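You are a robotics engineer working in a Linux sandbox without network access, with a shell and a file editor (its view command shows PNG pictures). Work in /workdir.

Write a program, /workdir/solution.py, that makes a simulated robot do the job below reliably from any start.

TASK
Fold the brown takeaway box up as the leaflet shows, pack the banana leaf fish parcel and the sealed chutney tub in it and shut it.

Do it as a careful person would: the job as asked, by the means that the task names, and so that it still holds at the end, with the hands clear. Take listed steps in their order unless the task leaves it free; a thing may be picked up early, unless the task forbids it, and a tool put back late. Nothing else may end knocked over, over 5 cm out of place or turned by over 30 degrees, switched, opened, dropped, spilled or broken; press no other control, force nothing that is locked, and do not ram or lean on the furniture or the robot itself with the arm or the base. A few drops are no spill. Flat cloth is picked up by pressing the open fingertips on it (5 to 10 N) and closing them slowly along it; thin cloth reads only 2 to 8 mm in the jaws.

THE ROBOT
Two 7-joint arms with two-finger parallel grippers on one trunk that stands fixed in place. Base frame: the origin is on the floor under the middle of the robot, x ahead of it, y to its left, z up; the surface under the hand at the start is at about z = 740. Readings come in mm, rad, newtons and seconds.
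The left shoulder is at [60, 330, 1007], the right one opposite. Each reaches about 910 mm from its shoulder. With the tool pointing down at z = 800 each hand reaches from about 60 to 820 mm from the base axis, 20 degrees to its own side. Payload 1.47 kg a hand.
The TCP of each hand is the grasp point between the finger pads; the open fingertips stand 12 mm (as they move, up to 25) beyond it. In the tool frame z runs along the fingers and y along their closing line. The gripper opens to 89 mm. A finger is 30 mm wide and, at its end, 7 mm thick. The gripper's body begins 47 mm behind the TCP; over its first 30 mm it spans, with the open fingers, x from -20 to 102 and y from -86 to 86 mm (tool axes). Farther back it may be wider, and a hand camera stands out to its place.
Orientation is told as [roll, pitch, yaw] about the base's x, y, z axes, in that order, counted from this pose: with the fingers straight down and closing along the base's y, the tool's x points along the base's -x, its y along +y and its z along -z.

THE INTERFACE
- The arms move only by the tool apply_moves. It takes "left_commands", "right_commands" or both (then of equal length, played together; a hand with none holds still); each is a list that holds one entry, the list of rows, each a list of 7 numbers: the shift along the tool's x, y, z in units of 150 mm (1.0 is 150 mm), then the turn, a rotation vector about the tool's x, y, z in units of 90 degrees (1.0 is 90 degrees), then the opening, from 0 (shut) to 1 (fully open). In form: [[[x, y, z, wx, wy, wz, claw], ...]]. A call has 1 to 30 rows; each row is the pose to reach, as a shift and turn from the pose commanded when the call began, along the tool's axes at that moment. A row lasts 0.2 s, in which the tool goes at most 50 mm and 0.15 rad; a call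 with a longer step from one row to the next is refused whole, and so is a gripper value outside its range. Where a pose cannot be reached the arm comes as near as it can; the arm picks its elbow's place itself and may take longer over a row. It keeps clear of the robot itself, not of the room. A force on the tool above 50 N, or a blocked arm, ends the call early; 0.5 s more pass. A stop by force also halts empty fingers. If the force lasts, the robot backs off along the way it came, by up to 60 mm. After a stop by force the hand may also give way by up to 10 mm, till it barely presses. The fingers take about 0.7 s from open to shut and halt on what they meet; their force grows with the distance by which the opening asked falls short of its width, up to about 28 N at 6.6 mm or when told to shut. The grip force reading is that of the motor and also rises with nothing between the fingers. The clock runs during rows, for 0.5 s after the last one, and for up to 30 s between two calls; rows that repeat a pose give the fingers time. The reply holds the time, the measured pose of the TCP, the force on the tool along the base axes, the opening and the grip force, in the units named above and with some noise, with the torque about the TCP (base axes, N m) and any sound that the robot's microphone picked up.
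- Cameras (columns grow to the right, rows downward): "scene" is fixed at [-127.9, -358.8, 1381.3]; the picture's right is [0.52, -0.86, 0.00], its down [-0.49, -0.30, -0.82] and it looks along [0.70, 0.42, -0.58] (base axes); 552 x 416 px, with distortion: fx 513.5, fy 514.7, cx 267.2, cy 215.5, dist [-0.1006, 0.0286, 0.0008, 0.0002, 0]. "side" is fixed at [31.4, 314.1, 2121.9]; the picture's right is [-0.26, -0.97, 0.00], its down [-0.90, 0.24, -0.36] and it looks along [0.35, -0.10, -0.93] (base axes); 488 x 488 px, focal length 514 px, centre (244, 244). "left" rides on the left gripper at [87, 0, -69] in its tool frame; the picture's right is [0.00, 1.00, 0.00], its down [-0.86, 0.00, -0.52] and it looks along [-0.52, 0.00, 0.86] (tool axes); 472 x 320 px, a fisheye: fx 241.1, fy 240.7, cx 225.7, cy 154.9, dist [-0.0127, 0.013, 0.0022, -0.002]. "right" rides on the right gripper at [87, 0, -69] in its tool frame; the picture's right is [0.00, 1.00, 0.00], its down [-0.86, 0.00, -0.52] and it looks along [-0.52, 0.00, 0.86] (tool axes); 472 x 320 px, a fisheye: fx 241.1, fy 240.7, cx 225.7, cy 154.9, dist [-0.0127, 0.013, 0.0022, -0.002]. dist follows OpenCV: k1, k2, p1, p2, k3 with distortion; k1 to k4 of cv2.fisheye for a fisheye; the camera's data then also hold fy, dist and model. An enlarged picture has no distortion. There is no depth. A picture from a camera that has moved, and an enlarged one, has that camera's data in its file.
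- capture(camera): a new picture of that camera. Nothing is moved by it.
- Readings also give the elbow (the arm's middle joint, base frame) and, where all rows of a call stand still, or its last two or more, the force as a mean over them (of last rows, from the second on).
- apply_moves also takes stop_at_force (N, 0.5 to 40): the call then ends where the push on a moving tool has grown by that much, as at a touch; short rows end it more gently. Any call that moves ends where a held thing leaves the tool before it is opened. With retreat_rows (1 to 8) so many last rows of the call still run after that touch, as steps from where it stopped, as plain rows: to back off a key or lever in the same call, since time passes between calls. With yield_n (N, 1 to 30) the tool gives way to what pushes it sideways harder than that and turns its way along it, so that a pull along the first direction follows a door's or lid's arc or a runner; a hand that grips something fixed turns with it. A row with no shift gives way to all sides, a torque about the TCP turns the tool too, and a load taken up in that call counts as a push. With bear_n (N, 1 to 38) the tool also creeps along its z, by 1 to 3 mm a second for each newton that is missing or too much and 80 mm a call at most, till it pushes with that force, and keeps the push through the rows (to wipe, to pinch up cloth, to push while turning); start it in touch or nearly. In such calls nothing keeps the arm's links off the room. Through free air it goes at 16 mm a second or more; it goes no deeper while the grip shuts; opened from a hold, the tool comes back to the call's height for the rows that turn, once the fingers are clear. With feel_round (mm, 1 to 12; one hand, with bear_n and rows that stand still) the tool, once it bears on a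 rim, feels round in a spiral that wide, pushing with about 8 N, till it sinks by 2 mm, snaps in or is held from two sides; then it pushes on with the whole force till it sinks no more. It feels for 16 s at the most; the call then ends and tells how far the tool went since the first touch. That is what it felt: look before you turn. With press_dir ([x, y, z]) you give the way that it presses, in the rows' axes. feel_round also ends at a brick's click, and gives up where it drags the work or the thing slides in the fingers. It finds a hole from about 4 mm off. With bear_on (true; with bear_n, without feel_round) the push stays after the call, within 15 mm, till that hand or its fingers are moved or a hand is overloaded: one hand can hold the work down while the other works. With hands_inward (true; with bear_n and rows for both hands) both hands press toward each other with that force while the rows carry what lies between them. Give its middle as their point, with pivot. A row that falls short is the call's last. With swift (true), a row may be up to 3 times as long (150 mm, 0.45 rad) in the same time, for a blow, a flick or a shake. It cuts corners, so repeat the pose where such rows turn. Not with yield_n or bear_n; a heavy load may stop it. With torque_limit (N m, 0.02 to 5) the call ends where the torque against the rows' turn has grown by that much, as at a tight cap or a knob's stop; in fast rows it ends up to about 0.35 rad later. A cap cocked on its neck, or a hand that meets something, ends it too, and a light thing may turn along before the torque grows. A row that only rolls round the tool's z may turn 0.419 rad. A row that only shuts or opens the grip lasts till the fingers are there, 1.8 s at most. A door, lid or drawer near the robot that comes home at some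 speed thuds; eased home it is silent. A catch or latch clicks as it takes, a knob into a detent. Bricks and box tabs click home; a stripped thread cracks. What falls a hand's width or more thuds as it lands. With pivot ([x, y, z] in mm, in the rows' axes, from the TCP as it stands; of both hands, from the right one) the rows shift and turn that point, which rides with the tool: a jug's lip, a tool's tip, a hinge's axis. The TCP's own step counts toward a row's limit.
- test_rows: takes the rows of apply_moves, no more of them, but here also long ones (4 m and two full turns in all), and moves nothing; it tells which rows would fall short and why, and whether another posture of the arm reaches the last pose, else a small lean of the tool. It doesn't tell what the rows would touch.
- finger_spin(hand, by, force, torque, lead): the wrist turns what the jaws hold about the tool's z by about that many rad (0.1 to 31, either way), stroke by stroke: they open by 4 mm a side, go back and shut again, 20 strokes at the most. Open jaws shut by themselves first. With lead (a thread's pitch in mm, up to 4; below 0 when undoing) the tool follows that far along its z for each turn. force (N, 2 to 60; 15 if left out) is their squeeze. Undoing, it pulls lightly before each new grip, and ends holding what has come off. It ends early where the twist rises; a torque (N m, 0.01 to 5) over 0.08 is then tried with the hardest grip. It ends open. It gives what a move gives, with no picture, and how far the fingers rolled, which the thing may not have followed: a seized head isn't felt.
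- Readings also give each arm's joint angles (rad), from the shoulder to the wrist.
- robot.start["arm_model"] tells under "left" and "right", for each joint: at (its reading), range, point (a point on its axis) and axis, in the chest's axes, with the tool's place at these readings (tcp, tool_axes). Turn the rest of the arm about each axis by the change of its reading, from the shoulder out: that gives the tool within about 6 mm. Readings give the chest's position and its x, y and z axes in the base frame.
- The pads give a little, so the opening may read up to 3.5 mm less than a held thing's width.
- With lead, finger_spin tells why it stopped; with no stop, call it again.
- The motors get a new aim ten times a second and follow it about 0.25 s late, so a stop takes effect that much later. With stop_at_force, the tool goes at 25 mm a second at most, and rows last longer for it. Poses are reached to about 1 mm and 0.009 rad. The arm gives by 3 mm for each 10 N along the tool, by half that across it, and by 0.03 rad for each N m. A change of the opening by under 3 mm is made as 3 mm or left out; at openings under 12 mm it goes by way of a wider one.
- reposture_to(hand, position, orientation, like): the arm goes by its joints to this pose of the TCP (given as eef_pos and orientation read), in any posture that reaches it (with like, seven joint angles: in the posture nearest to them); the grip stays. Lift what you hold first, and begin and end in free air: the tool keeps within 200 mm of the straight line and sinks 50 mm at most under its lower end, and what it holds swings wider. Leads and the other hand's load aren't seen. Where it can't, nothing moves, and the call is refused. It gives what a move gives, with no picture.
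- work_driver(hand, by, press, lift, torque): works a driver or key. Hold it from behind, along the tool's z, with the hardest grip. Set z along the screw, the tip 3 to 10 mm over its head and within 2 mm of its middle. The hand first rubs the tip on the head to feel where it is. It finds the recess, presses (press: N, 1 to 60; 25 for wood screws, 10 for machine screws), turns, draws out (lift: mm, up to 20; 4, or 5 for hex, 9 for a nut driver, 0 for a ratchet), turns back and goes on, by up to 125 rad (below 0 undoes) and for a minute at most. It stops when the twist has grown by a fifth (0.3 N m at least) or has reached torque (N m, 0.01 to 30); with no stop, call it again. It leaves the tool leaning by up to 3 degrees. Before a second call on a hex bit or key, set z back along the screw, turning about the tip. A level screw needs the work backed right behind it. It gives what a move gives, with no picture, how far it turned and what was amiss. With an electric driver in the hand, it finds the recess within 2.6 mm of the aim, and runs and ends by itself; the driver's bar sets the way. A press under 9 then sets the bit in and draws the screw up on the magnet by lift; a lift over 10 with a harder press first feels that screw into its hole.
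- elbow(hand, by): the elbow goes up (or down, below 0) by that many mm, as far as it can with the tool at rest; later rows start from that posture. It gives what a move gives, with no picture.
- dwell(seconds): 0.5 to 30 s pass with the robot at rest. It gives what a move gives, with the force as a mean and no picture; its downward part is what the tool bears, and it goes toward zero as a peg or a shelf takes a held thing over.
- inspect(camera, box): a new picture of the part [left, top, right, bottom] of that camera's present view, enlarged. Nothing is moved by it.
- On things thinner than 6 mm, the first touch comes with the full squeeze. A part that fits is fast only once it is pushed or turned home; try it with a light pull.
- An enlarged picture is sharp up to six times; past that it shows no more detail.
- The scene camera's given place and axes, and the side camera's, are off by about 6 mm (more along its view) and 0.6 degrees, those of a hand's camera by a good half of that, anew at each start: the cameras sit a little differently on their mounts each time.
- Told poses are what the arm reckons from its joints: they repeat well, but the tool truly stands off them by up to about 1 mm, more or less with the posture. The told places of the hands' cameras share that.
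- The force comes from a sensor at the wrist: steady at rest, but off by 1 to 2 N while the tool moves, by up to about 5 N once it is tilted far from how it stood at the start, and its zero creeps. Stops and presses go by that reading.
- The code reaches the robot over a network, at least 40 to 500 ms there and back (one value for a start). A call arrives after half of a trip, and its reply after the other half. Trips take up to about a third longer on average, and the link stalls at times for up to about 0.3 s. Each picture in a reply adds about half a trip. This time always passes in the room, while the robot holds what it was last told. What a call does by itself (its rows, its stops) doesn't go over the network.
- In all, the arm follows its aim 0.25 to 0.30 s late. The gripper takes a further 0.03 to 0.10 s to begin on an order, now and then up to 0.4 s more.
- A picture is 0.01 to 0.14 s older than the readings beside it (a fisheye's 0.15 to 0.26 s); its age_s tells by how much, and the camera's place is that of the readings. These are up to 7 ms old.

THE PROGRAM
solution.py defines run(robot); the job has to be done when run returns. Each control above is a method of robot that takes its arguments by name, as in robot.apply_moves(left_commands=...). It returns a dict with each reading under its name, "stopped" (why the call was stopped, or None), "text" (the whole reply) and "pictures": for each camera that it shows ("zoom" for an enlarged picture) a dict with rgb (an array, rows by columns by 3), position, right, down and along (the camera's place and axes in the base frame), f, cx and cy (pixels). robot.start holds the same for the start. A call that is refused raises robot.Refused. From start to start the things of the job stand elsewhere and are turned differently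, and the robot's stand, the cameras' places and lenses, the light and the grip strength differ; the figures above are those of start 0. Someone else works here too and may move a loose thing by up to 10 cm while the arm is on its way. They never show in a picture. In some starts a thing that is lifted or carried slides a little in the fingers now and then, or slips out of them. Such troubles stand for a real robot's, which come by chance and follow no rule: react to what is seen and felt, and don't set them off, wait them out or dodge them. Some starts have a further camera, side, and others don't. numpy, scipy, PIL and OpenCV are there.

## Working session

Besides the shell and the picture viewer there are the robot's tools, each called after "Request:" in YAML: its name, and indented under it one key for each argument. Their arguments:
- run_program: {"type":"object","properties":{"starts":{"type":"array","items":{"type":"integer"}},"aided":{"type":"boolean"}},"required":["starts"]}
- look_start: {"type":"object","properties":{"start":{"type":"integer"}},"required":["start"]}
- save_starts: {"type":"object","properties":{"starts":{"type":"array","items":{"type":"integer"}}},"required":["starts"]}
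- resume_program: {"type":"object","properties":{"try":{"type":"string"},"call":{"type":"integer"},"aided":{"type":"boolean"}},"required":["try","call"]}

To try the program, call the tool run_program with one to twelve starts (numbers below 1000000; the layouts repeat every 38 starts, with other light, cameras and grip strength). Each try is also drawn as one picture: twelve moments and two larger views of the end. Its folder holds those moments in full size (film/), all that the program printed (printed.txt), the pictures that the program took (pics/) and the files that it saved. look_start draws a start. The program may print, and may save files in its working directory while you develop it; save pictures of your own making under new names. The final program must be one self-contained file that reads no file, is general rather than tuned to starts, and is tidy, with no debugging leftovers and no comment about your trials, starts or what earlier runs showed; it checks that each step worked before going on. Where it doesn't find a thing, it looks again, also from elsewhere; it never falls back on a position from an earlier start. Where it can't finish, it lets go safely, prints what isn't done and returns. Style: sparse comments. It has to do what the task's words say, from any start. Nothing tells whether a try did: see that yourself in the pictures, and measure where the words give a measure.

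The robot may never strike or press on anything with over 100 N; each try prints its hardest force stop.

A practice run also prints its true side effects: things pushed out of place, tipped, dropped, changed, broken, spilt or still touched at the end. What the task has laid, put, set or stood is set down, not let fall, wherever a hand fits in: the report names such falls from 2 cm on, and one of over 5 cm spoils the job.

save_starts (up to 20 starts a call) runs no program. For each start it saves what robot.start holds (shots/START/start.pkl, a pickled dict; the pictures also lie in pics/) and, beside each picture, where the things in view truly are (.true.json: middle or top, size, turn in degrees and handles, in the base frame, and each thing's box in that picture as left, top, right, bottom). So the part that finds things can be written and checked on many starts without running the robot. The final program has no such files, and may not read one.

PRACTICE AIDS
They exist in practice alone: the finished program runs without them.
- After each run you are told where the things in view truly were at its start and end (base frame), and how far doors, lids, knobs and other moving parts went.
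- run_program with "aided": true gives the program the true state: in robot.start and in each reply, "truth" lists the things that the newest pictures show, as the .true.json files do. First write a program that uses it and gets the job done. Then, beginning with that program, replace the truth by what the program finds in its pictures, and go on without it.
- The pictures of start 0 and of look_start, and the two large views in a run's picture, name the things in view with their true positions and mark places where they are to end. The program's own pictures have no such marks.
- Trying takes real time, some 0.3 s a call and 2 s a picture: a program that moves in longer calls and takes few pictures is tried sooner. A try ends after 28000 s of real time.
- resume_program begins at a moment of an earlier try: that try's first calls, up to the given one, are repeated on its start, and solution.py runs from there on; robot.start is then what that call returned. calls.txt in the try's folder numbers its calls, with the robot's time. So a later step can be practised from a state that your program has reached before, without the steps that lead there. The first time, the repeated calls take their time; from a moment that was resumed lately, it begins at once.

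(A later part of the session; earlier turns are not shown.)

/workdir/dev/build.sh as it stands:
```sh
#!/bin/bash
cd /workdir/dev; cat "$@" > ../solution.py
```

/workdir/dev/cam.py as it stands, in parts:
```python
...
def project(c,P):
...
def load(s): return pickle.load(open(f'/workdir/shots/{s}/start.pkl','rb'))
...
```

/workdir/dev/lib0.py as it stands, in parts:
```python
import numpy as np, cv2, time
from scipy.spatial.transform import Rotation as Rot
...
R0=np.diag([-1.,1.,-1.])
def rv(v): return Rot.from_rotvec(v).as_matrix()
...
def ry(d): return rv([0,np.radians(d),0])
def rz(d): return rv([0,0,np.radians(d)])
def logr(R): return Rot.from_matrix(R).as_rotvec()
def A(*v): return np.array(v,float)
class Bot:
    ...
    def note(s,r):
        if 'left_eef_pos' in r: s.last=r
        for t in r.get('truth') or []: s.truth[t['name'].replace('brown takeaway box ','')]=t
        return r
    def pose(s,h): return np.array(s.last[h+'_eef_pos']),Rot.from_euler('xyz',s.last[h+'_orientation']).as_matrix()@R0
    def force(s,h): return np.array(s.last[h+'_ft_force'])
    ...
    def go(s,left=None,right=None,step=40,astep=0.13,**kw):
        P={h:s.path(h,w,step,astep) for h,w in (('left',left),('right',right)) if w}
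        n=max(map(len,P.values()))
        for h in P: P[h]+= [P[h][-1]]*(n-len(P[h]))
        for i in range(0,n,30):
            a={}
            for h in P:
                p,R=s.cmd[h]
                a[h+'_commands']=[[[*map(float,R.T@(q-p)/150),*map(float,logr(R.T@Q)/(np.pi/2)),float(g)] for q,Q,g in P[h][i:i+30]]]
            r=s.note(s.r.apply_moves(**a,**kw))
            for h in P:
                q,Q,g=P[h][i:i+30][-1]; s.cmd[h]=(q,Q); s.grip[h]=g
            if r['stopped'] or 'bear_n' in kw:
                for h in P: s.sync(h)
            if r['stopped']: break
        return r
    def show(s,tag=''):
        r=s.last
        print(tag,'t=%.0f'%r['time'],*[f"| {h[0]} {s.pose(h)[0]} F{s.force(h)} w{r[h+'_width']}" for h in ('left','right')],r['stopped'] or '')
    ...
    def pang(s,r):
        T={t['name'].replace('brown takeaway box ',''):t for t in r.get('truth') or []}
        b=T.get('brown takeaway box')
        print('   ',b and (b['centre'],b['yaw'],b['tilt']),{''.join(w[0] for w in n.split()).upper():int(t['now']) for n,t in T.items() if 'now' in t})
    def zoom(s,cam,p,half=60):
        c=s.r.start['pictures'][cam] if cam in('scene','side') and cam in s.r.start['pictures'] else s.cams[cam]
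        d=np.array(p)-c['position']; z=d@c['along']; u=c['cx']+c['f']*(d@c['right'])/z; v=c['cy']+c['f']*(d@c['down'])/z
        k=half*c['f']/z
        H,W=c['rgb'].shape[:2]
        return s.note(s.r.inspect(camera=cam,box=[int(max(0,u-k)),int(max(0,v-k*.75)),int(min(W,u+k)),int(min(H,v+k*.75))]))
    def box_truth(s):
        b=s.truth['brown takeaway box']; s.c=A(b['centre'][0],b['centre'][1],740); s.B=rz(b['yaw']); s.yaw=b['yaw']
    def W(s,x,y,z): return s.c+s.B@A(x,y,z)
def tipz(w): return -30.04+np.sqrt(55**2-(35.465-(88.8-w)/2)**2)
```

View /workdir/pics/a.png

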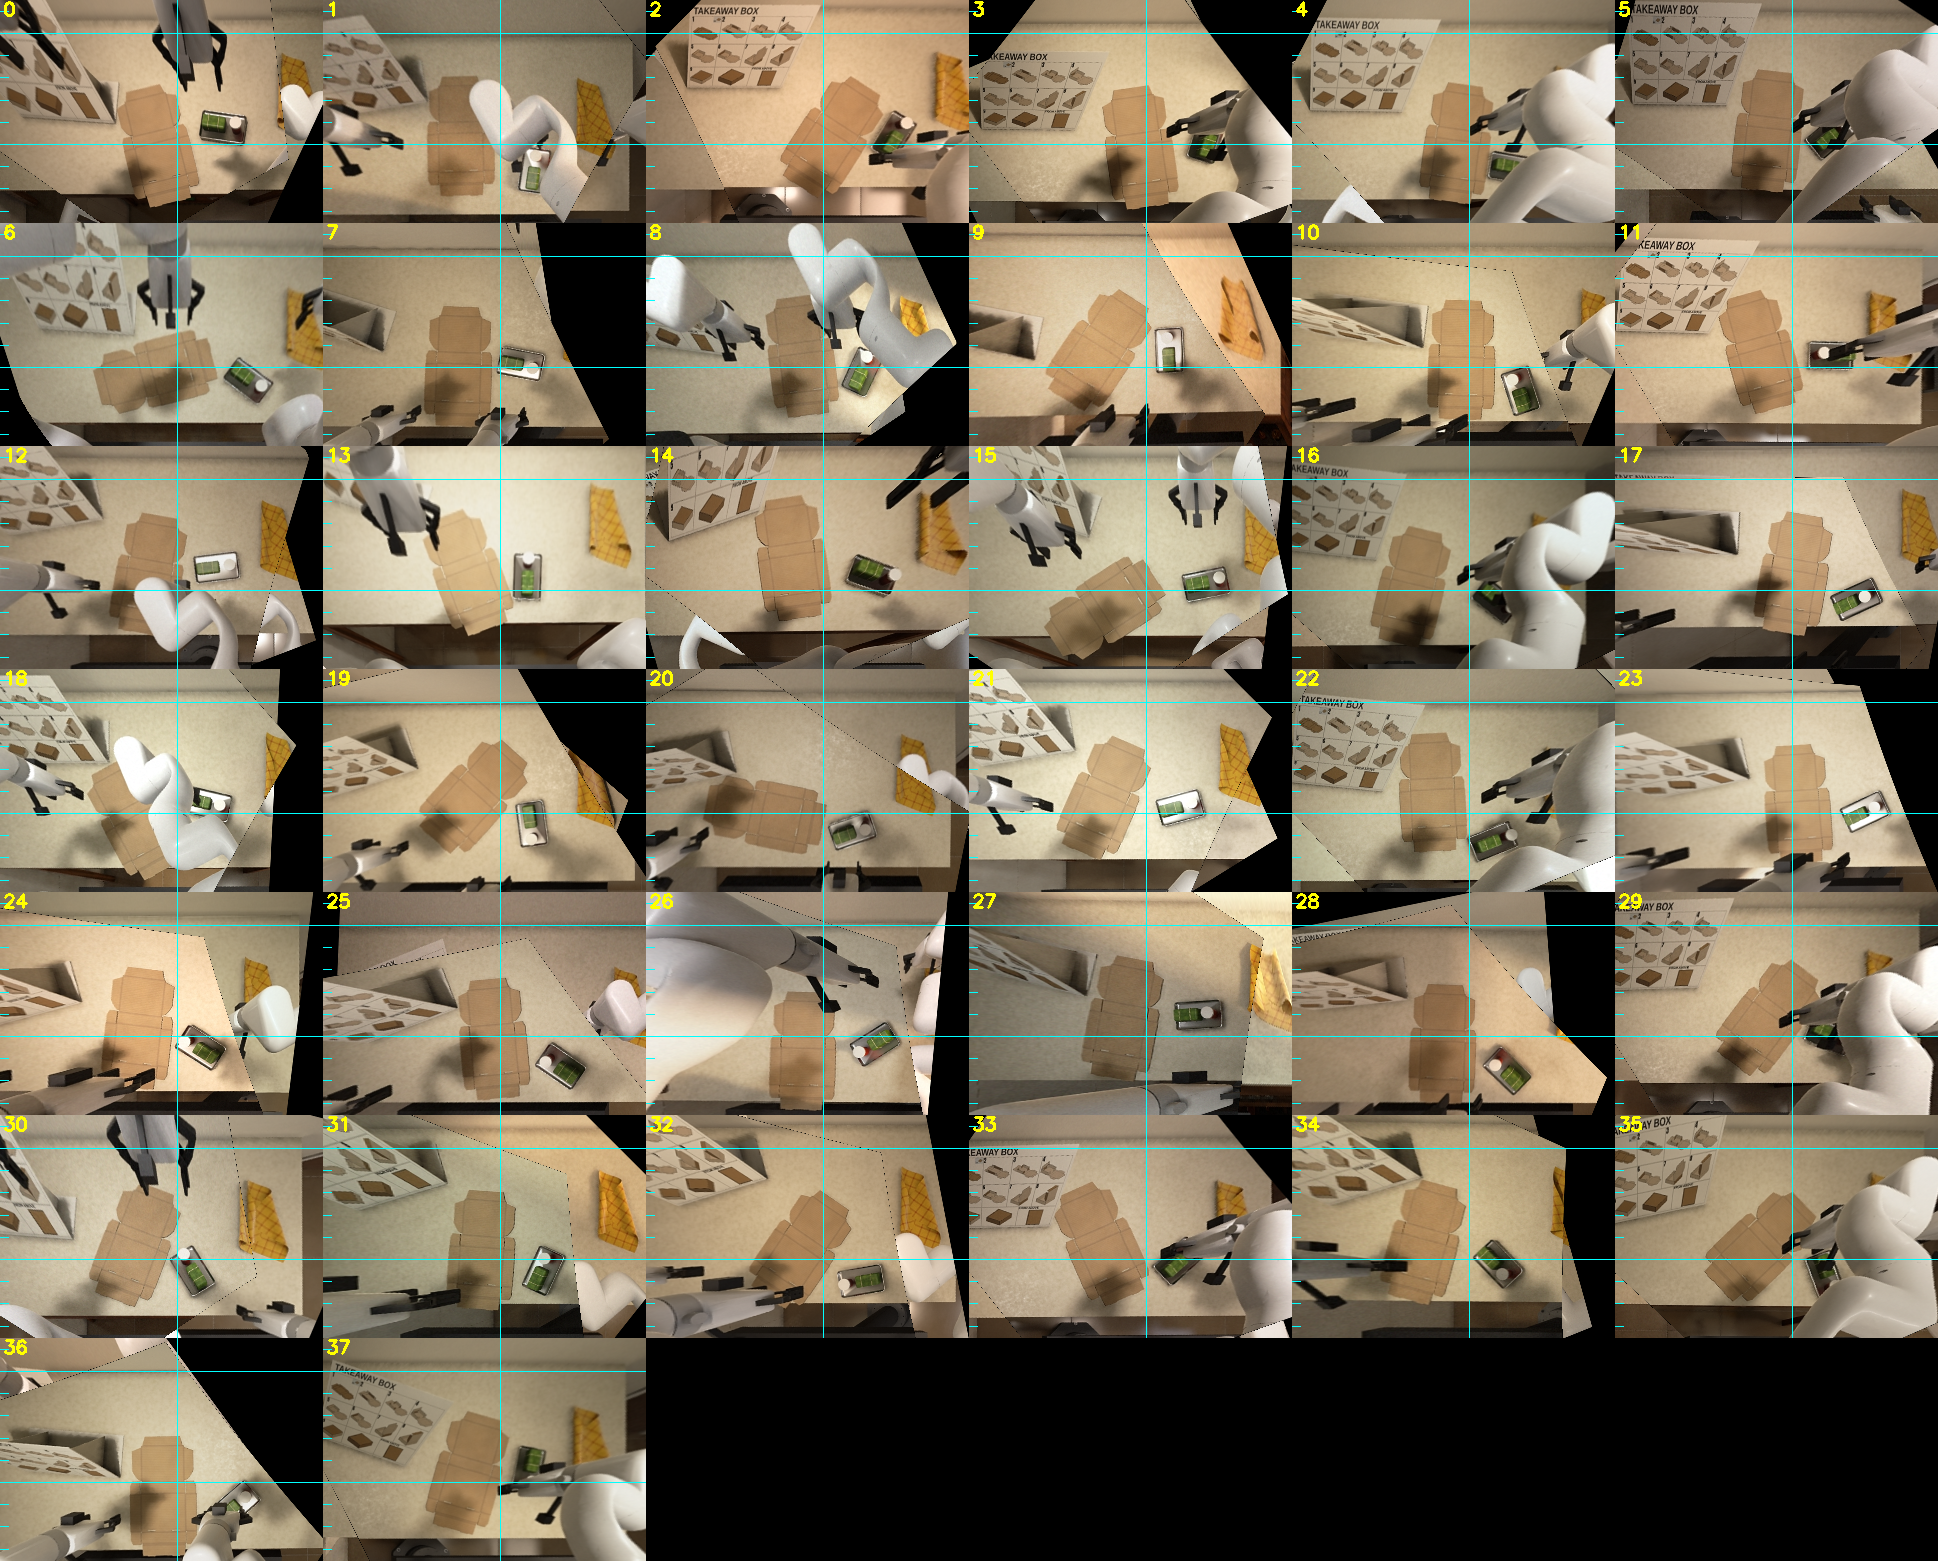

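```bash
cd /workdir
cd dev && cat > e4.py <<'E'
def run(robot):
    b=Bot(robot); b.box_truth(); W=b.W
    c=robot.start['pictures']['scene']
    p=A(450,-100,900); d=c['position']-p; yaw=np.degrees(np.arctan2(d[1],d[0]))
    print(c['position'],yaw)
    b.go(right=[(p,rz(yaw+90)@R0,0)],left=[(A(400,300,950),)])
    b.show(); print(b.pose('right')[1].round(3).tolist())
    b.zoom('scene',p+A(0,0,100),190)
    b.go(right=[(p,rz(yaw)@R0,0)])
    b.zoom('scene',p+A(0,0,100),190)
    b.go(right=[(p,rz(yaw)@R0,1)])
    b.go(right=[(None,)]*3)
    b.zoom('scene',p+A(0,0,100),190)
    b.go(right=[(p,R0,0)],left=[(A(450,200,900),R0,0)])
    def test(tag):
        p,R=b.cmd['right']
        rows=[[*map(float,R.T@A(0,10*i,0)/150),0,0,0,0] for i in range(1,28)]
        print(tag,robot.test_rows(right_commands=[rows])['text'][:600])
    test('FF')
    b.go(right=[(p,rz(-90)@R0,0)]); test('FL')
    b.go(right=[(p,rz(-180)@R0,0)]); test('FB')
    b.go(right=[(p,rz(-270)@R0,0)]); test('FR'); print(b.last['right_joint angles'])
    b.go(left=[(None,rz(90)@R0,0),(None,rz(180)@R0,0),(None,rz(270)@R0,0)]); test('LR'); print(b.last['left_joint angles'])
E
./build.sh lib0.py e4.py
```

```text
(no output)
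```

Request:
run_program:
  starts: [28]
  aided: true

```text
start 28: the program ran to its end; ended at 32 s after 18 calls; force stops 0; side effects: none; picture: runs/008_start28/film.png
truly, at the start (base frame, mm): brown takeaway box middle [394.0, 131.0, 741.0], turned -92.0 degrees; banana leaf fish parcel middle [328.0, -192.0, 758.0], turned 137.0 degrees; brown takeaway box inside top [396.0, 131.0, 743.0], turned -92.0 degrees; sealed chutney tub middle [393.0, -122.0, 760.0], turned 137.0 degrees; small steel tray middle [352.0, -166.0, 746.0], turned 137.0 degrees; brown takeaway box back wall middle [506.0, 127.0, 741.0], turned to -0.0 degrees (shut 90.0, open 0.0); brown takeaway box right back ear middle [501.0, 4.0, 741.0], turned to 0.0 degrees (shut 90.0, open 0.0); brown takeaway box right side middle [390.0, 7.0, 741.0], turned to 0.0 degrees (shut 90.0, open 0.0); brown takeaway box left side middle [398.0, 255.0, 741.0], turned to 0.0 degrees (shut 90.0, open 0.0); brown takeaway box left back ear middle [509.0, 251.0, 741.0], turned to 0.0 degrees (shut 90.0, open 0.0); brown takeaway box front wall middle [282.0, 135.0, 741.0], turned to -0.0 degrees (shut 90.0, open 0.0); brown takeaway box left front ear middle [286.0, 259.0, 741.0], turned to -0.0 degrees (shut 90.0, open 0.0); brown takeaway box lid middle [612.0, 124.0, 741.0], turned to 0.0 degrees (shut 90.0, open 0.0); brown takeaway box wall top middle [254.0, 136.0, 741.0], turned to -0.0 degrees (shut 90.0, open 0.0); brown takeaway box right front ear middle [277.0, 11.0, 741.0], turned to -0.0 degrees (shut 90.0, open 0.0); brown takeaway box right lid wing middle [612.0, 10.0, 741.0], turned to 0.0 degrees (shut 90.0, open 0.0)
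truly, at the end (base frame, mm): brown takeaway box middle [394.0, 131.0, 741.0], turned -92.0 degrees; banana leaf fish parcel middle [328.0, -192.0, 758.0], turned 137.0 degrees; brown takeaway box inside top [396.0, 131.0, 743.0], turned -92.0 degrees; sealed chutney tub middle [393.0, -122.0, 760.0], turned 137.0 degrees; brown takeaway box left side middle [398.0, 255.0, 741.0], turned to 0.0 degrees (shut 90.0, open 0.0); brown takeaway box left back ear middle [509.0, 251.0, 741.0], turned to 0.0 degrees (shut 90.0, open 0.0); brown takeaway box back wall middle [506.0, 127.0, 741.0], turned to -0.0 degrees (shut 90.0, open 0.0); brown takeaway box right back ear middle [501.0, 4.0, 741.0], turned to 0.0 degrees (shut 90.0, open 0.0); small steel tray middle [352.0, -166.0, 746.0], turned 137.0 degrees; brown takeaway box right side middle [390.0, 7.0, 741.0], turned to 0.0 degrees (shut 90.0, open 0.0); brown takeaway box left lid wing middle [619.0, 238.0, 741.0], turned to 0.0 degrees (shut 90.0, open 0.0); brown takeaway box left front ear middle [286.0, 259.0, 741.0], turned to -0.0 degrees (shut 90.0, open 0.0); brown takeaway box lid middle [612.0, 124.0, 741.0], turned to 0.0 degrees (shut 90.0, open 0.0); brown takeaway box front wall middle [282.0, 135.0, 741.0], turned to -0.0 degrees (shut 90.0, open 0.0); brown takeaway box right lid wing middle [612.0, 10.0, 741.0], turned to 0.0 degrees (shut 90.0, open 0.0); brown takeaway box right front ear middle [277.0, 11.0, 741.0], turned to -0.0 degrees (shut 90.0, open 0.0)
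truly, parts that move: brown takeaway box back wall turns from 90 (shut) to 0 (open) degrees: -0 at the start, -0 to -0 on the way, -0 at the end; brown takeaway box right back ear turns from 90 (shut) to 0 (open) degrees: 0 at the start, 0 to 0 on the way, 0 at the end; brown takeaway box right side turns from 90 (shut) to 0 (open) degrees: 0 at the start, 0 to 0 on the way, 0 at the end; brown takeaway box left side turns from 90 (shut) to 0 (open) degrees: 0 at the start, 0 to 0 on the way, 0 at the end; brown takeaway box left back ear turns from 90 (shut) to 0 (open) degrees: 0 at the start, 0 to 0 on the way, 0 at the end; brown takeaway box front wall turns from 90 (shut) to 0 (open) degrees: -0 at the start, -0 to -0 on the way, -0 at the end; brown takeaway box left front ear turns from 90 (shut) to 0 (open) degrees: -0 at the start, -0 to -0 on the way, -0 at the end; brown takeaway box lid turns from 90 (shut) to 0 (open) degrees: 0 at the start, 0 to 0 on the way, 0 at the end
[ 860.5 -458.4 1498.4] -41.12361276607233
 t=2 | l [400.  299.6 949.6] F[ 0.2 -0.1  0.4] w88.9 | r [ 450.4 -100.1  899.6] F[-0.1 -0.2 -0.2] w0.0 
[[-0.658, -0.753, -0.003], [-0.753, 0.658, -0.0], [0.002, 0.002, -1.0]]
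FF right hand would fall short: row 22, 23, 24, 25, 26, 27 (row 22: joint 1 at its end (1 is at the shoulder); short by 11.0 mm and 0.0 rad; no clear posture reaches the last pose from here; it does with the tool turned by [0.367, 0.367, 0.0] rad about the base axes)
FL right hand would fall short: row 22, 23, 24, 25, 26, 27 (row 22: joint 1 at its end (1 is at the shoulder); short by 11.0 mm and 0.0 rad; no clear posture reaches the last pose from here; it does with the tool turned by [0.367, 0.367, 0.0] rad about the base axes)
FB right hand would fall short: row 22, 23, 24, 25, 26, 27 (row 22: joint 1 at its end (1 is at the shoulder); short by 11.0 mm and 0.0 rad; no clear posture reaches the last pose from here; it does with the tool turned by [0.524, 0.0, 0.0] rad about the base axes)
FR right hand would fall short: row 22, 23, 24, 25, 26, 27 (row 22: joint 1, 7 at its end (1 is at the shoulder); short by 11.0 mm and 0.0 rad; no clear posture reaches the last pose from here; it does with the tool turned by [0.367, 0.367, 0.0] rad about the base axes)
[2.606, -0.058, -2.063, 2.213, -0.068, 0.902, 2.157]
LR right hand would fall short: row 22, 23, 24, 25, 26, 27 (row 22: joint 1, 7 at its end (1 is at the shoulder); short by 11.0 mm and 0.0 rad; no clear posture reaches the last pose from here; it does with the tool turned by [0.367, 0.367, 0.0] rad about the base axes)
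[0.349, -0.108, -0.026, 2.365, -0.005, 0.885, 1.899]
```

```bash
cd /workdir/dev && python3 -c "
from cam import *
import glob
from PIL import Image
fs=sorted(glob.glob('../runs/008_start28/pics/*zoom.png')); out=[]
yaw=np.radians(-41.1); h=np.array([-np.sin(yaw),np.cos(yaw),0]); p=np.array([450.4,-100.1,899.6])
for f in fs:
    c=json.load(open(f[:-3]+'json')); c['rgb']=np.array(Image.open(f).convert('RGB'))
    U,V=np.meshgrid(np.arange(-130,130,.5),np.arange(260,-40,-.5))
    P=p+U[...,None]*h+V[...,None]*np.array([0,0,1.]); uv=project(c,P).astype(np.float32)
    im=cv2.remap((255*(c['rgb']/255)**.6).astype(np.uint8),uv[...,0],uv[...,1],1)
    for u in range(-120,130,20): cv2.line(im,((u+130)*2,0),((u+130)*2,600),(0,200,255) if u else (255,0,0),1); cv2.putText(im,str(u),((u+130)*2-12,595),0,.35,(255,0,0))
    for v in range(-20,260,20): cv2.line(im,(0,(260-v)*2),(520,(260-v)*2),(0,200,255) if v else (255,0,0),1); cv2.putText(im,str(v),(0,(260-v)*2),0,.35,(255,0,0))
    out.append(im)
cv2.imwrite('../pics/a.png',np.hstack(out)[...,::-1])
"
```

```text
(no output)
```

View /workdir/pics/a.png

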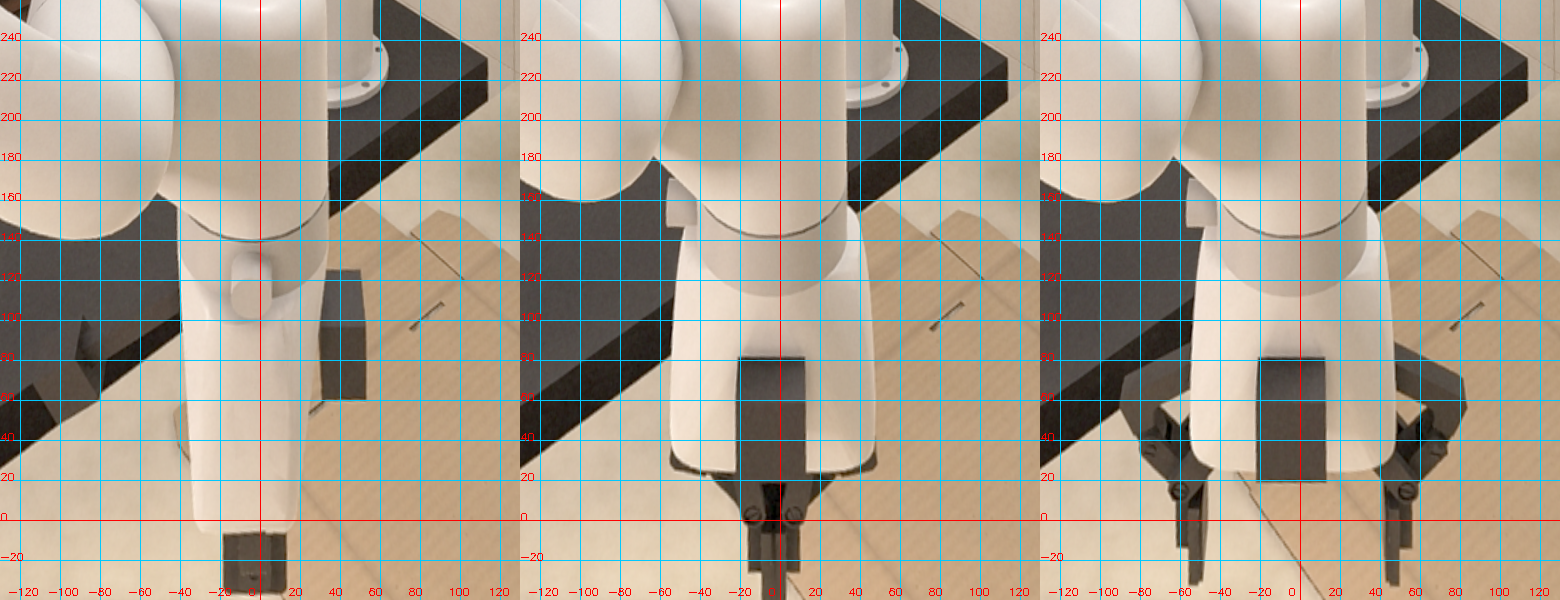

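```bash
cd /workdir/dev && cat > e5.py <<'E'
def run(robot):
    b=Bot(robot); b.box_truth(); W=b.W
    D=rz(b.yaw+90)@R0
    T=24.2
    r=b.go(left=[(W(-75,0,60),D,0)],right=[(W(160,0,80),D,0)])
    b.go(left=[(W(-75,0,T+5),D,0)])
    p0=b.pose('left')[0]
    r=b.go(left=[(None,)]*8,bear_n=30,bear_on=True); b.show()
    Bx=b.B
    for name,w,tilt,yaw,pt in (('pad',40,5,0,(0,-20)),('out0',0,0,0,(0,6)),('out5',0,5,0,(0,6)),('side0',0,0,-90,(16,0)),('side2',0,2,-90,(16,0)),('side-3',0,-3,-90,(16,0))):
        R=Bx@ry(tilt)@Bx.T@rz(yaw)@D
        off=R@A(pt[0],pt[1],tipz(w)); g=w/88.8
        def P(x,z): return (W(x,0,z)-off,R,g)
        def M():
            p,Q=b.pose('right'); return b.B.T@(p+Q@A(pt[0],pt[1],tipz(w))-b.c)
        b.go(right=[(b.cmd['right'][0]+A(0,0,20),),P(154,25),P(154,6)])
        b.go(right=[P(154,-5)],stop_at_force=2)
        z0=M()[2]; d=13
        def Q(th,d): 
            t=np.radians(th); return P(99+(50)*np.cos(t)-d,z0+(50)*np.sin(t))
        b.go(right=[Q(0,d)]+[Q(0,d)]*3,step=4); print(name,'z0 %.1f'%z0,b.B.T@b.force('right'),M())
        b.go(right=[Q(21,d)]*3,step=2.5); print('   up',b.B.T@b.force('right'),M())
        out=[]
        for k in range(1,12):
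            b.go(right=[Q(21,d-k)]*3); f=b.B.T@b.force('right'); m=M()
            if abs(f[0])<0.7: break
            out.append('%.1f/%.1f@%.1f,%.1f'%(f[0],f[2],m[0],m[2]))
        print('   ',*out)
        b.go(right=[P(156,20)])
        b.pang(b.zoom('scene',W(130,0,20),100))
E
./build.sh lib0.py e5.py
```

```text
(no output)
```

Request:
run_program:
  starts: [26]
  aided: true

```text
start 26: the program ran to its end; ended at 66 s after 45 calls; force stops 0; side effects: fish box is still touched; picture: runs/009_start26/film.png
truly, at the start (base frame, mm): brown takeaway box middle [358.0, 113.0, 741.0], turned -91.0 degrees; banana leaf fish parcel middle [484.0, -251.0, 758.0], turned -147.0 degrees; brown takeaway box inside top [360.0, 113.0, 743.0], turned -91.0 degrees; sealed chutney tub middle [432.0, -171.0, 760.0], turned -147.0 degrees; yellow napkin middle [611.0, -510.0, 746.0], its own corners [[536.0, -508.0, 741.0], [434.0, -604.0, 742.0], [621.0, -448.0, 742.0], [805.0, -443.0, 749.0]], 54% lying open; small steel tray middle [465.0, -221.0, 746.0], turned -147.0 degrees; brown takeaway box back wall middle [470.0, 111.0, 741.0], turned to -0.0 degrees (shut 90.0, open 0.0); brown takeaway box right side middle [355.0, -11.0, 741.0], turned to 0.0 degrees (shut 90.0, open 0.0); brown takeaway box front wall middle [246.0, 116.0, 741.0], turned to -0.0 degrees (shut 90.0, open 0.0); brown takeaway box left side middle [361.0, 237.0, 741.0], turned to 0.0 degrees (shut 90.0, open 0.0); brown takeaway box right back ear middle [466.0, -13.0, 741.0], turned to 0.0 degrees (shut 90.0, open 0.0); brown takeaway box wall top middle [218.0, 116.0, 741.0], turned to -0.0 degrees (shut 90.0, open 0.0); brown takeaway box left back ear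 middle [472.0, 235.0, 741.0], turned to 0.0 degrees (shut 90.0, open 0.0); brown takeaway box right front ear middle [243.0, -8.0, 741.0], turned to -0.0 degrees (shut 90.0, open 0.0); brown takeaway box inner wall middle [190.0, 117.0, 741.0], turned to -0.0 degrees (shut 90.0, open 0.0); brown takeaway box left front ear middle [248.0, 240.0, 741.0], turned to -0.0 degrees (shut 90.0, open 0.0)
truly, at the end (base frame, mm): brown takeaway box middle [360.0, 112.0, 741.0], turned -91.0 degrees; banana leaf fish parcel middle [484.0, -251.0, 758.0], turned -147.0 degrees; brown takeaway box inside top [362.0, 112.0, 743.0], turned -91.0 degrees; sealed chutney tub middle [432.0, -171.0, 760.0], turned -147.0 degrees; brown takeaway box left side middle [363.0, 236.0, 742.0], turned to 0.1 degrees (shut 90.0, open 0.0); brown takeaway box right side middle [358.0, -13.0, 742.0], turned to 0.0 degrees (shut 90.0, open 0.0); brown takeaway box right back ear middle [469.0, -15.0, 742.0], turned to 0.1 degrees (shut 90.0, open 0.0); brown takeaway box left back ear middle [475.0, 233.0, 742.0], turned to 0.1 degrees (shut 90.0, open 0.0); brown takeaway box left front ear middle [251.0, 238.0, 742.0], turned to 0.0 degrees (shut 90.0, open 0.0); brown takeaway box back wall middle [472.0, 109.0, 741.0], turned to 0.1 degrees (shut 90.0, open 0.0); brown takeaway box front wall middle [249.0, 114.0, 742.0], turned to 0.0 degrees (shut 90.0, open 0.0); brown takeaway box wall top middle [220.0, 115.0, 742.0], turned to -0.0 degrees (shut 90.0, open 0.0); brown takeaway box right front ear middle [245.0, -10.0, 742.0], turned to 0.0 degrees (shut 90.0, open 0.0); small steel tray middle [465.0, -221.0, 746.0], turned -147.0 degrees; brown takeaway box right lid wing middle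 [579.0, -7.0, 742.0], turned to -0.0 degrees (shut 90.0, open 0.0); brown takeaway box inner wall middle [192.0, 115.0, 742.0], turned to -0.0 degrees (shut 90.0, open 0.0)
truly, parts that move: brown takeaway box back wall turns from 90 (shut) to 0 (open) degrees: -0 at the start, -0 to 0.1 on the way, 0.1 at the end; brown takeaway box right side turns from 90 (shut) to 0 (open) degrees: 0 at the start, -0.1 to 0 on the way, 0 at the end; brown takeaway box front wall turns from 90 (shut) to 0 (open) degrees: -0 at the start, -0 to -0 on the way, 0 at the end; brown takeaway box left side turns from 90 (shut) to 0 (open) degrees: 0 at the start, 0 to 0.1 on the way, 0.1 at the end; brown takeaway box right back ear turns from 90 (shut) to 0 (open) degrees: 0 at the start, 0 to 0.1 on the way, 0.1 at the end; brown takeaway box wall top turns from 90 (shut) to 0 (open) degrees: -0 at the start, -0 to -0 on the way, -0 at the end; brown takeaway box left back ear turns from 90 (shut) to 0 (open) degrees: 0 at the start, 0 to 0.1 on the way, 0.1 at the end; brown takeaway box right front ear turns from 90 (shut) to 0 (open) degrees: -0 at the start, -0 to 0.1 on the way, 0 at the end
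 t=7 | l [359.4 187.8 766.3] F[-8.9  6.6 30.7] w0.0 | r [354.7 -46.5 820.5] F[ 0.2  0.  -0.2] w0.0 
pad z0 50.0 [-0.2  0.2  0. ] [176.9  -0.4  59.6]
   up [-0.2  0.3 -0.2] [177.1  -0.5  60.8]
   
    ([359.0, 113.0, 741.0], -91.0, 0) {'LS': 0, 'RS': 0, 'LBE': 0, 'LFE': 0, 'RBE': 0, 'RFE': 0, 'BW': 0, 'FW': 0, 'WT': 0, 'IW': 0, 'LLW': 0}
out0 z0 -0.2 [-0.1  0.2  0.1] [151.4   0.2   0.2]
   up [-0.   0.1 -0.1] [151.5   0.3   2.7]
   
    ([359.0, 112.0, 741.0], -91.0, 0) {'LS': 0, 'RS': 0, 'LBE': 0, 'LFE': 0, 'RBE': 0, 'RFE': 0, 'BW': 0, 'FW': 0, 'WT': 0, 'IW': 0, 'LLW': 0}
out5 z0 0.6 [3.7 0.9 6.4] [136.5   1.1   3.5]
   up [ 0.1  0.3 -0.1] [132.1  -0.7  18.4]
   
    ([360.0, 112.0, 741.0], -91.0, 0) {'LS': 0, 'RS': 0, 'LBE': 0, 'RFE': 0, 'RBE': 0, 'LFE': 0, 'BW': 0, 'FW': 0, 'WT': 0, 'IW': 0, 'LLW': 0}
side0 z0 27.7 [-0.1  0.2  0.1] [159.9 -21.8  37.5]
   up [-0.   0.2  0.1] [160.1 -22.5  42.5]
   
    ([360.0, 112.0, 741.0], -91.0, 0) {'LS': 0, 'RS': 0, 'RBE': 0, 'LBE': 0, 'LFE': 0, 'BW': 0, 'FW': 0, 'RFE': 0, 'WT': 0, 'IW': 0, 'RLW': 0}
side2 z0 1.6 [ 0.2 -0.3  1.3] [157.6  -1.3   1.4]
   up [-0.2  0.1  0. ] [157.7  -1.9   3.6]
   
    ([360.0, 112.0, 741.0], -91.0, 0) {'LS': 0, 'RS': 0, 'RBE': 0, 'LBE': 0, 'LFE': 0, 'BW': 0, 'FW': 0, 'RFE': 0, 'WT': 0, 'IW': 0, 'RLW': 0}
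side-3 z0 2.1 [-0.1  0.4 -0.1] [159.1  14.1   4.8]
   up [-0.1 -0.  -0.1] [159.2  13.5   7.1]
   
    ([360.0, 112.0, 741.0], -91.0, 0) {'LS': 0, 'RS': 0, 'RBE': 0, 'LBE': 0, 'LFE': 0, 'BW': 0, 'FW': 0, 'WT': 0, 'RFE': 0, 'RLW': 0, 'IW': 0}
```

```bash
cd /workdir; head -24 runs/009_start26/calls.txt; ls -la --time-style=full-iso runs/009_start26 runs/009_start26/pics | head -40
```

```text
1 3.2 s apply_moves
2 4.3 s apply_moves
3 6.8 s apply_moves
4 7.9 s apply_moves
5 9.2 s apply_moves
6 10.9 s apply_moves
7 12.5 s apply_moves
8 13.9 s apply_moves
9 15.2 s apply_moves
10 15.5 s inspect
11 17.2 s apply_moves
12 18.5 s apply_moves
13 22.2 s apply_moves
14 23.7 s apply_moves
15 25.1 s apply_moves
16 26.2 s apply_moves
17 26.5 s inspect
18 28.2 s apply_moves
19 29.4 s apply_moves
20 32.9 s apply_moves
21 35.7 s apply_moves
22 37.2 s apply_moves
23 38.3 s apply_moves
24 38.6 s inspect
runs/009_start26:
total 1416
drwxr-xr-x 4 agent agent    4096 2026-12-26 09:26:29.597487609 +0000 .
drwxr-xr-x 9 agent agent    4096 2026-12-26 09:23:49.001481740 +0000 ..
-rw-r--r-- 1 agent agent     952 1970-01-01 00:00:00.000000000 +0000 calls.txt
drwxr-xr-x 2 agent agent    4096 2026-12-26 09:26:29.401487602 +0000 film
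-rw-r--r-- 1 agent agent 1413178 1970-01-01 00:00:00.000000000 +0000 film.png
drwxr-xr-x 2 agent agent    4096 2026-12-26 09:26:00.039995709 +0000 pics
-rw-r--r-- 1 agent agent    1537 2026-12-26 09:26:00.053486529 +0000 printed.txt
-rw-r--r-- 1 agent agent    4983 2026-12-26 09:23:49.007680420 +0000 solution.py

runs/009_start26/pics:
total 2964
drwxr-xr-x 2 agent agent   4096 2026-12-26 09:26:00.039995709 +0000 .
drwxr-xr-x 4 agent agent   4096 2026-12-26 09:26:29.597487609 +0000 ..
-rw-r--r-- 1 agent agent    270 1970-01-01 00:00:00.000000000 +0000 000_left.json
-rw-r--r-- 1 agent agent 230242 1970-01-01 00:00:00.000000000 +0000 000_left.png
-rw-r--r-- 1 agent agent    269 1970-01-01 00:00:00.000000000 +0000 000_right.json
-rw-r--r-- 1 agent agent 238920 1970-01-01 00:00:00.000000000 +0000 000_right.png
-rw-r--r-- 1 agent agent    271 1970-01-01 00:00:00.000000000 +0000 000_scene.json
-rw-r--r-- 1 agent agent 329108 1970-01-01 00:00:00.000000000 +0000 000_scene.png
-rw-r--r-- 1 agent agent    196 1970-01-01 00:00:00.000000000 +0000 000_side.json
-rw-r--r-- 1 agent agent 345013 1970-01-01 00:00:00.000000000 +0000 000_side.png
-rw-r--r-- 1 agent agent    194 1970-01-01 00:00:00.000000000 +0000 012_zoom.json
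-rw-r--r-- 1 agent agent 302646 1970-01-01 00:00:00.000000000 +0000 012_zoom.png
-rw-r--r-- 1 agent agent    194 1970-01-01 00:00:00.000000000 +0000 021_zoom.json
-rw-r--r-- 1 agent agent 302877 1970-01-01 00:00:00.000000000 +0000 021_zoom.png
-rw-r--r-- 1 agent agent    194 1970-01-01 00:00:00.000000000 +0000 030_zoom.json
-rw-r--r-- 1 agent agent 301034 1970-01-01 00:00:00.000000000 +0000 030_zoom.png
-rw-r--r-- 1 agent agent    194 1970-01-01 00:00:00.000000000 +0000 039_zoom.json
-rw-r--r-- 1 agent agent 303214 1970-01-01 00:00:00.000000000 +0000 039_zoom.png
-rw-r--r-- 1 agent agent    194 1970-01-01 00:00:00.000000000 +0000 047_zoom.json
-rw-r--r-- 1 agent agent 305000 1970-01-01 00:00:00.000000000 +0000 047_zoom.png
-rw-r--r-- 1 agent agent    194 1970-01-01 00:00:00.000000000 +0000 056_zoom.json
-rw-r--r-- 1 agent agent 303947 1970-01-01 00:00:00.000000000 +0000 056_zoom.png
```

View /workdir/runs/009_start26/film.png

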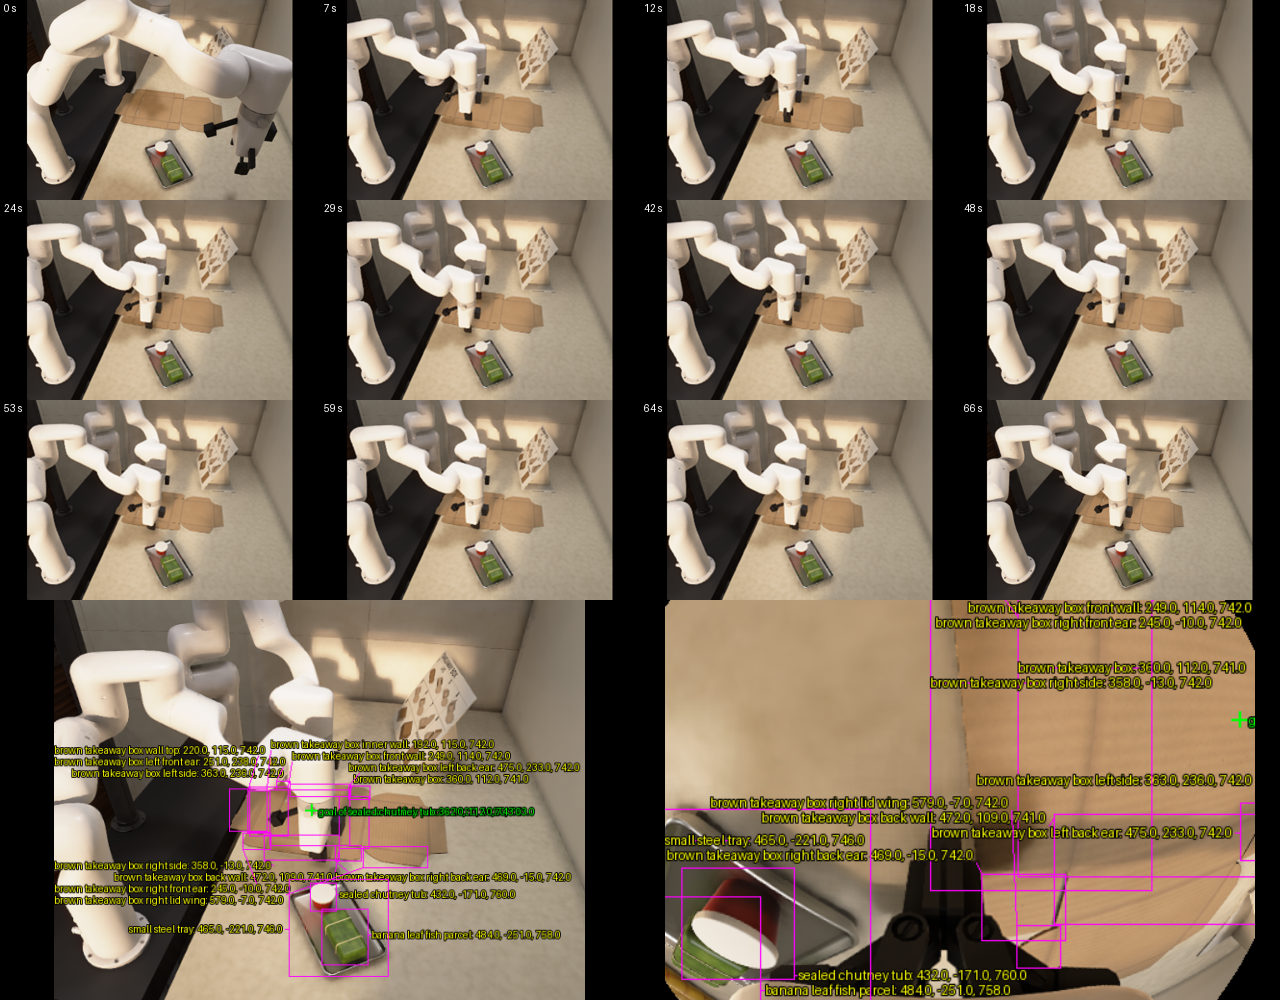

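```bash
cd /workdir/dev && cat >> lib0.py <<'E'
class Arm:
    def __init__(s,m,chest):
        s.q0=np.array(m['at']); s.lo,s.hi=np.array(m['range']).T
        s.pt=np.array(m['point'])+chest; s.ax=np.array(m['axis'],float); s.ax/=np.linalg.norm(s.ax,axis=1)[:,None]
        s.p=np.array(m['tcp'])+chest; u,_,v=np.linalg.svd(np.array(m['tool_axes']).T); s.R=u@v
    def fk(s,q):
        R=np.eye(3); t=np.zeros(3); P=[];Z=[]
        for i in range(7):
            p=R@s.pt[i]+t; z=R@s.ax[i]; P.append(p); Z.append(z)
            Q=rv(z*(q[i]-s.q0[i])); R=Q@R; t=Q@(t-p)+p
        p=R@s.p+t; P=np.array(P); Z=np.array(Z)
        return p,R@s.R,np.vstack([np.cross(Z,p-P).T,Z.T]),P
    def ik(s,p,R,q,j3=0.):
        q=np.array(q,float); q[2]=j3; free=[0,1,3,4,5,6]
        for _ in range(80):
            a,B,J,_=s.fk(q); e=np.r_[(p-a)/300,logr(R@B.T)]
            if np.abs(e).max()<1e-4: return q
            J=J[:,free]; J[:3]/=300
            d=np.linalg.solve(J.T@J+1e-3*np.eye(6),J.T@e); q[free]+=d/max(1,np.abs(d).max()/.3)
        return None
def posture(b,h,p,R,j3=0.):
    arm=Arm(b.r.start['arm_model'][h],A(0,0,1007)); sg=1 if h=='left' else -1
    j1=-sg*np.arctan2(p[1]-sg*330,p[0]-60)
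    q=arm.ik(p,R,[j1,.2,0,2.,0,.8,0],j3); q[6]=(q[6]+np.pi)%(2*np.pi)-np.pi
    r=b.note(b.r.reposture_to(hand=h,position=[*map(float,p)],orientation=[*map(float,Rot.from_matrix(R@R0).as_euler('xyz'))],like=[*map(float,q)]))
    b.cmd[h]=(np.array(p,float),R); print('posture',h,np.round(q,2).tolist(),r[h+'_joint angles'],'t=%.0f'%r['time'])
E
python3 - <<'E'
import re
s=open('lib0.py').read()
s=s.replace("            if r['stopped'] or 'bear_n' in kw:","            extra=[l for l in r['text'].split('\\n') if not re.match(r'(left|right)_|time|chest|(left|right) joints allow',l) and 'changed by as much' not in l]\n            if extra: print('  !!',extra,r['left_joint angles'],r['right_joint angles'])\n            if r['stopped'] or 'bear_n' in kw:").replace("import numpy as np, cv2, time","import numpy as np, cv2, time, re")
open('lib0.py','w').write(s)
E
python3 - <<'E'
exec(open('lib0.py').read())
import cam
np.set_printoptions(precision=2)
for s in (0,26,14): 
  st=cam.load(s); print(st['left_joint angles'],st['right_joint angles'],st['left_eef_pos'],st['right_eef_pos'])
st=cam.load(0)
for h,sg in (('left',1),('right',-1)):
    arm=Arm(st['arm_model'][h],A(0,0,1007))
    for p in (A(360,-40,764),A(450,100,764),A(450,250,764),A(250,100,764),A(700,100,764),A(450,100,1000)):
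        j1=-sg*np.arctan2(p[1]-sg*330,p[0]-60)
        for j3 in (0,-.5):
            q=arm.ik(p,R0,[j1,.2,0,2.,0,.8,0],j3); print(h,p,q, None if q is None else arm.fk(q)[3][3])
E
```

```text
[0.688, -0.283, -0.257, 2.101, -0.073, 1.316, -2.681] [1.782, -0.634, -1.203, 2.14, -0.609, 1.312, -2.307] [427.6, 177.0, 1043.8] [458.6, -190.5, 981.8]
[0.949, -0.312, -0.278, 2.059, -0.086, 1.384, -2.442] [0.648, 0.656, -0.939, 1.389, 0.527, 1.358, 2.841] [377.9, 102.7, 1066.4] [664.9, -330.0, 966.5]
[0.656, -0.36, -0.26, 2.072, -0.093, 1.419, -2.714] [1.414, -0.536, -0.817, 2.072, -0.386, 1.463, -2.426] [415.0, 205.3, 1076.7] [418.8, -196.7, 1065.3]
left [360. -40. 764.] [ 0.89  0.37  0.    2.22  0.    0.55 -2.25] [ 157.22  210.07 1261.48]
left [360. -40. 764.] [ 1.4   0.42 -0.5   2.21  0.36  0.59 -2.51] [ 112.6   174.75 1255.45]
left [450. 100. 764.] [ 0.53  0.31  0.    2.31  0.    0.52 -2.61] [ 180.28  259.04 1269.86]
left [450. 100. 764.] [ 1.05  0.36 -0.5   2.3   0.33  0.55 -2.85] [ 154.19  215.92 1265.28]
left [450. 250. 764.] [ 0.2   0.18  0.    2.51  0.    0.45 -2.94] [ 161.74  309.1  1285.94]
left [450. 250. 764.] [ 0.73  0.21 -0.5   2.51  0.22  0.46  3.18] [ 155.18  278.47 1284.27]
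left [250. 100. 764.] [ 0.88 -0.08  0.    2.86  0.    0.36 -2.26] [  77.8   308.41 1303.33]
left [250. 100. 764.] [ 1.35 -0.09 -0.5   2.86 -0.13  0.37 -2.17] [  88.6   317.41 1303.  ]
left [700. 100. 764.] [ 0.35  0.98  0.    1.15  0.    1.01 -2.8 ] [ 316.49  237.79 1126.61]
left [700. 100. 764.] [ 0.64  1.05 -0.5   1.13  0.49  1.08  3.26] [ 297.56  185.69 1113.47]
left [ 450.  100. 1000.] [ 0.53 -0.08  0.    2.03  0.    1.19 -2.61] [  85.98  314.65 1303.12]
left [ 450.  100. 1000.] [ 1.05 -0.09 -0.5   2.03 -0.04  1.19 -2.57] [  92.03  324.67 1302.87]
right [360. -40. 764.] [ 0.77  0.23  0.    2.44  0.    0.47 -2.37] [ 143.99 -248.86 1280.79]
right [360. -40. 764.] [ 1.3   0.26 -0.5   2.44  0.27  0.49 -2.57] [ 116.88 -221.32 1278.21]
right [450. 100. 764.] [ 0.83  0.64  0.    1.77 -0.    0.74 -2.31] [ 205.38 -169.75 1211.41]
right [450. 100. 764.] [ 1.27  0.71 -0.5   1.75  0.45  0.8  -2.59] [ 151.72 -122.04 1199.21]
right [450. 250. 764.] [ 0.98  1.08  0.    0.97 -0.    1.09 -2.16] [ 217.98  -95.11 1099.04]
right [450. 250. 764.] [ 1.22  1.14 -0.5   0.95  0.5   1.15 -2.36] [ 180.77  -70.12 1087.48]
right [250. 100. 764.] [ 1.15  0.35  0.    2.24 -0.    0.54 -1.99] [ 120.89 -192.27 1263.76]
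right [250. 100. 764.] [ 1.67  0.4  -0.5   2.23  0.35  0.58 -2.24] [  70.06 -170.5  1258.12]
right [700. 100. 764.] None None
right [700. 100. 764.] None None
right [ 450.  100. 1000.] [ 0.83  0.37  0.    1.47 -0.    1.31 -2.31] [ 163.33 -216.13 1261.87]
right [ 450.  100. 1000.] [ 1.23  0.4  -0.5   1.47  0.2   1.32 -2.43] [ 136.93 -190.12 1258.23]
```

```bash
cd /workdir/dev && python3 - <<'E'
s=open('e5.py').read()
s=s.replace("    r=b.go(left=[(W(-75,0,60),D,0)],right=[(W(160,0,80),D,0)])","    posture(b,'left',W(-75,0,120),D); posture(b,'right',W(160,0,120),D)\n    r=b.go(left=[(W(-75,0,60),D,0)],right=[(W(160,0,80),D,0)])")
s=s.replace("(('pad',40,5,0,(0,-20)),('out0',0,0,0,(0,6)),('out5',0,5,0,(0,6)),('side0',0,0,-90,(16,0)),('side2',0,2,-90,(16,0)),('side-3',0,-3,-90,(16,0))):","(('pad',40,5,0,(0,-20)),('out0',0,0,0,(0,6)),('out5',0,5,0,(0,6))) if b.c[0]>380 else (('side0',0,0,-90,(16,0)),('side2',0,2,-90,(16,0)),('side-3',0,-3,-90,(16,0))):")
s=s.replace("        b.pang(b.zoom('scene',W(130,0,20),100))","    print(b.last['right_joint angles'])")
open('e5.py','w').write(s)
E
./build.sh lib0.py e5.py
```

```text
(no output)
```

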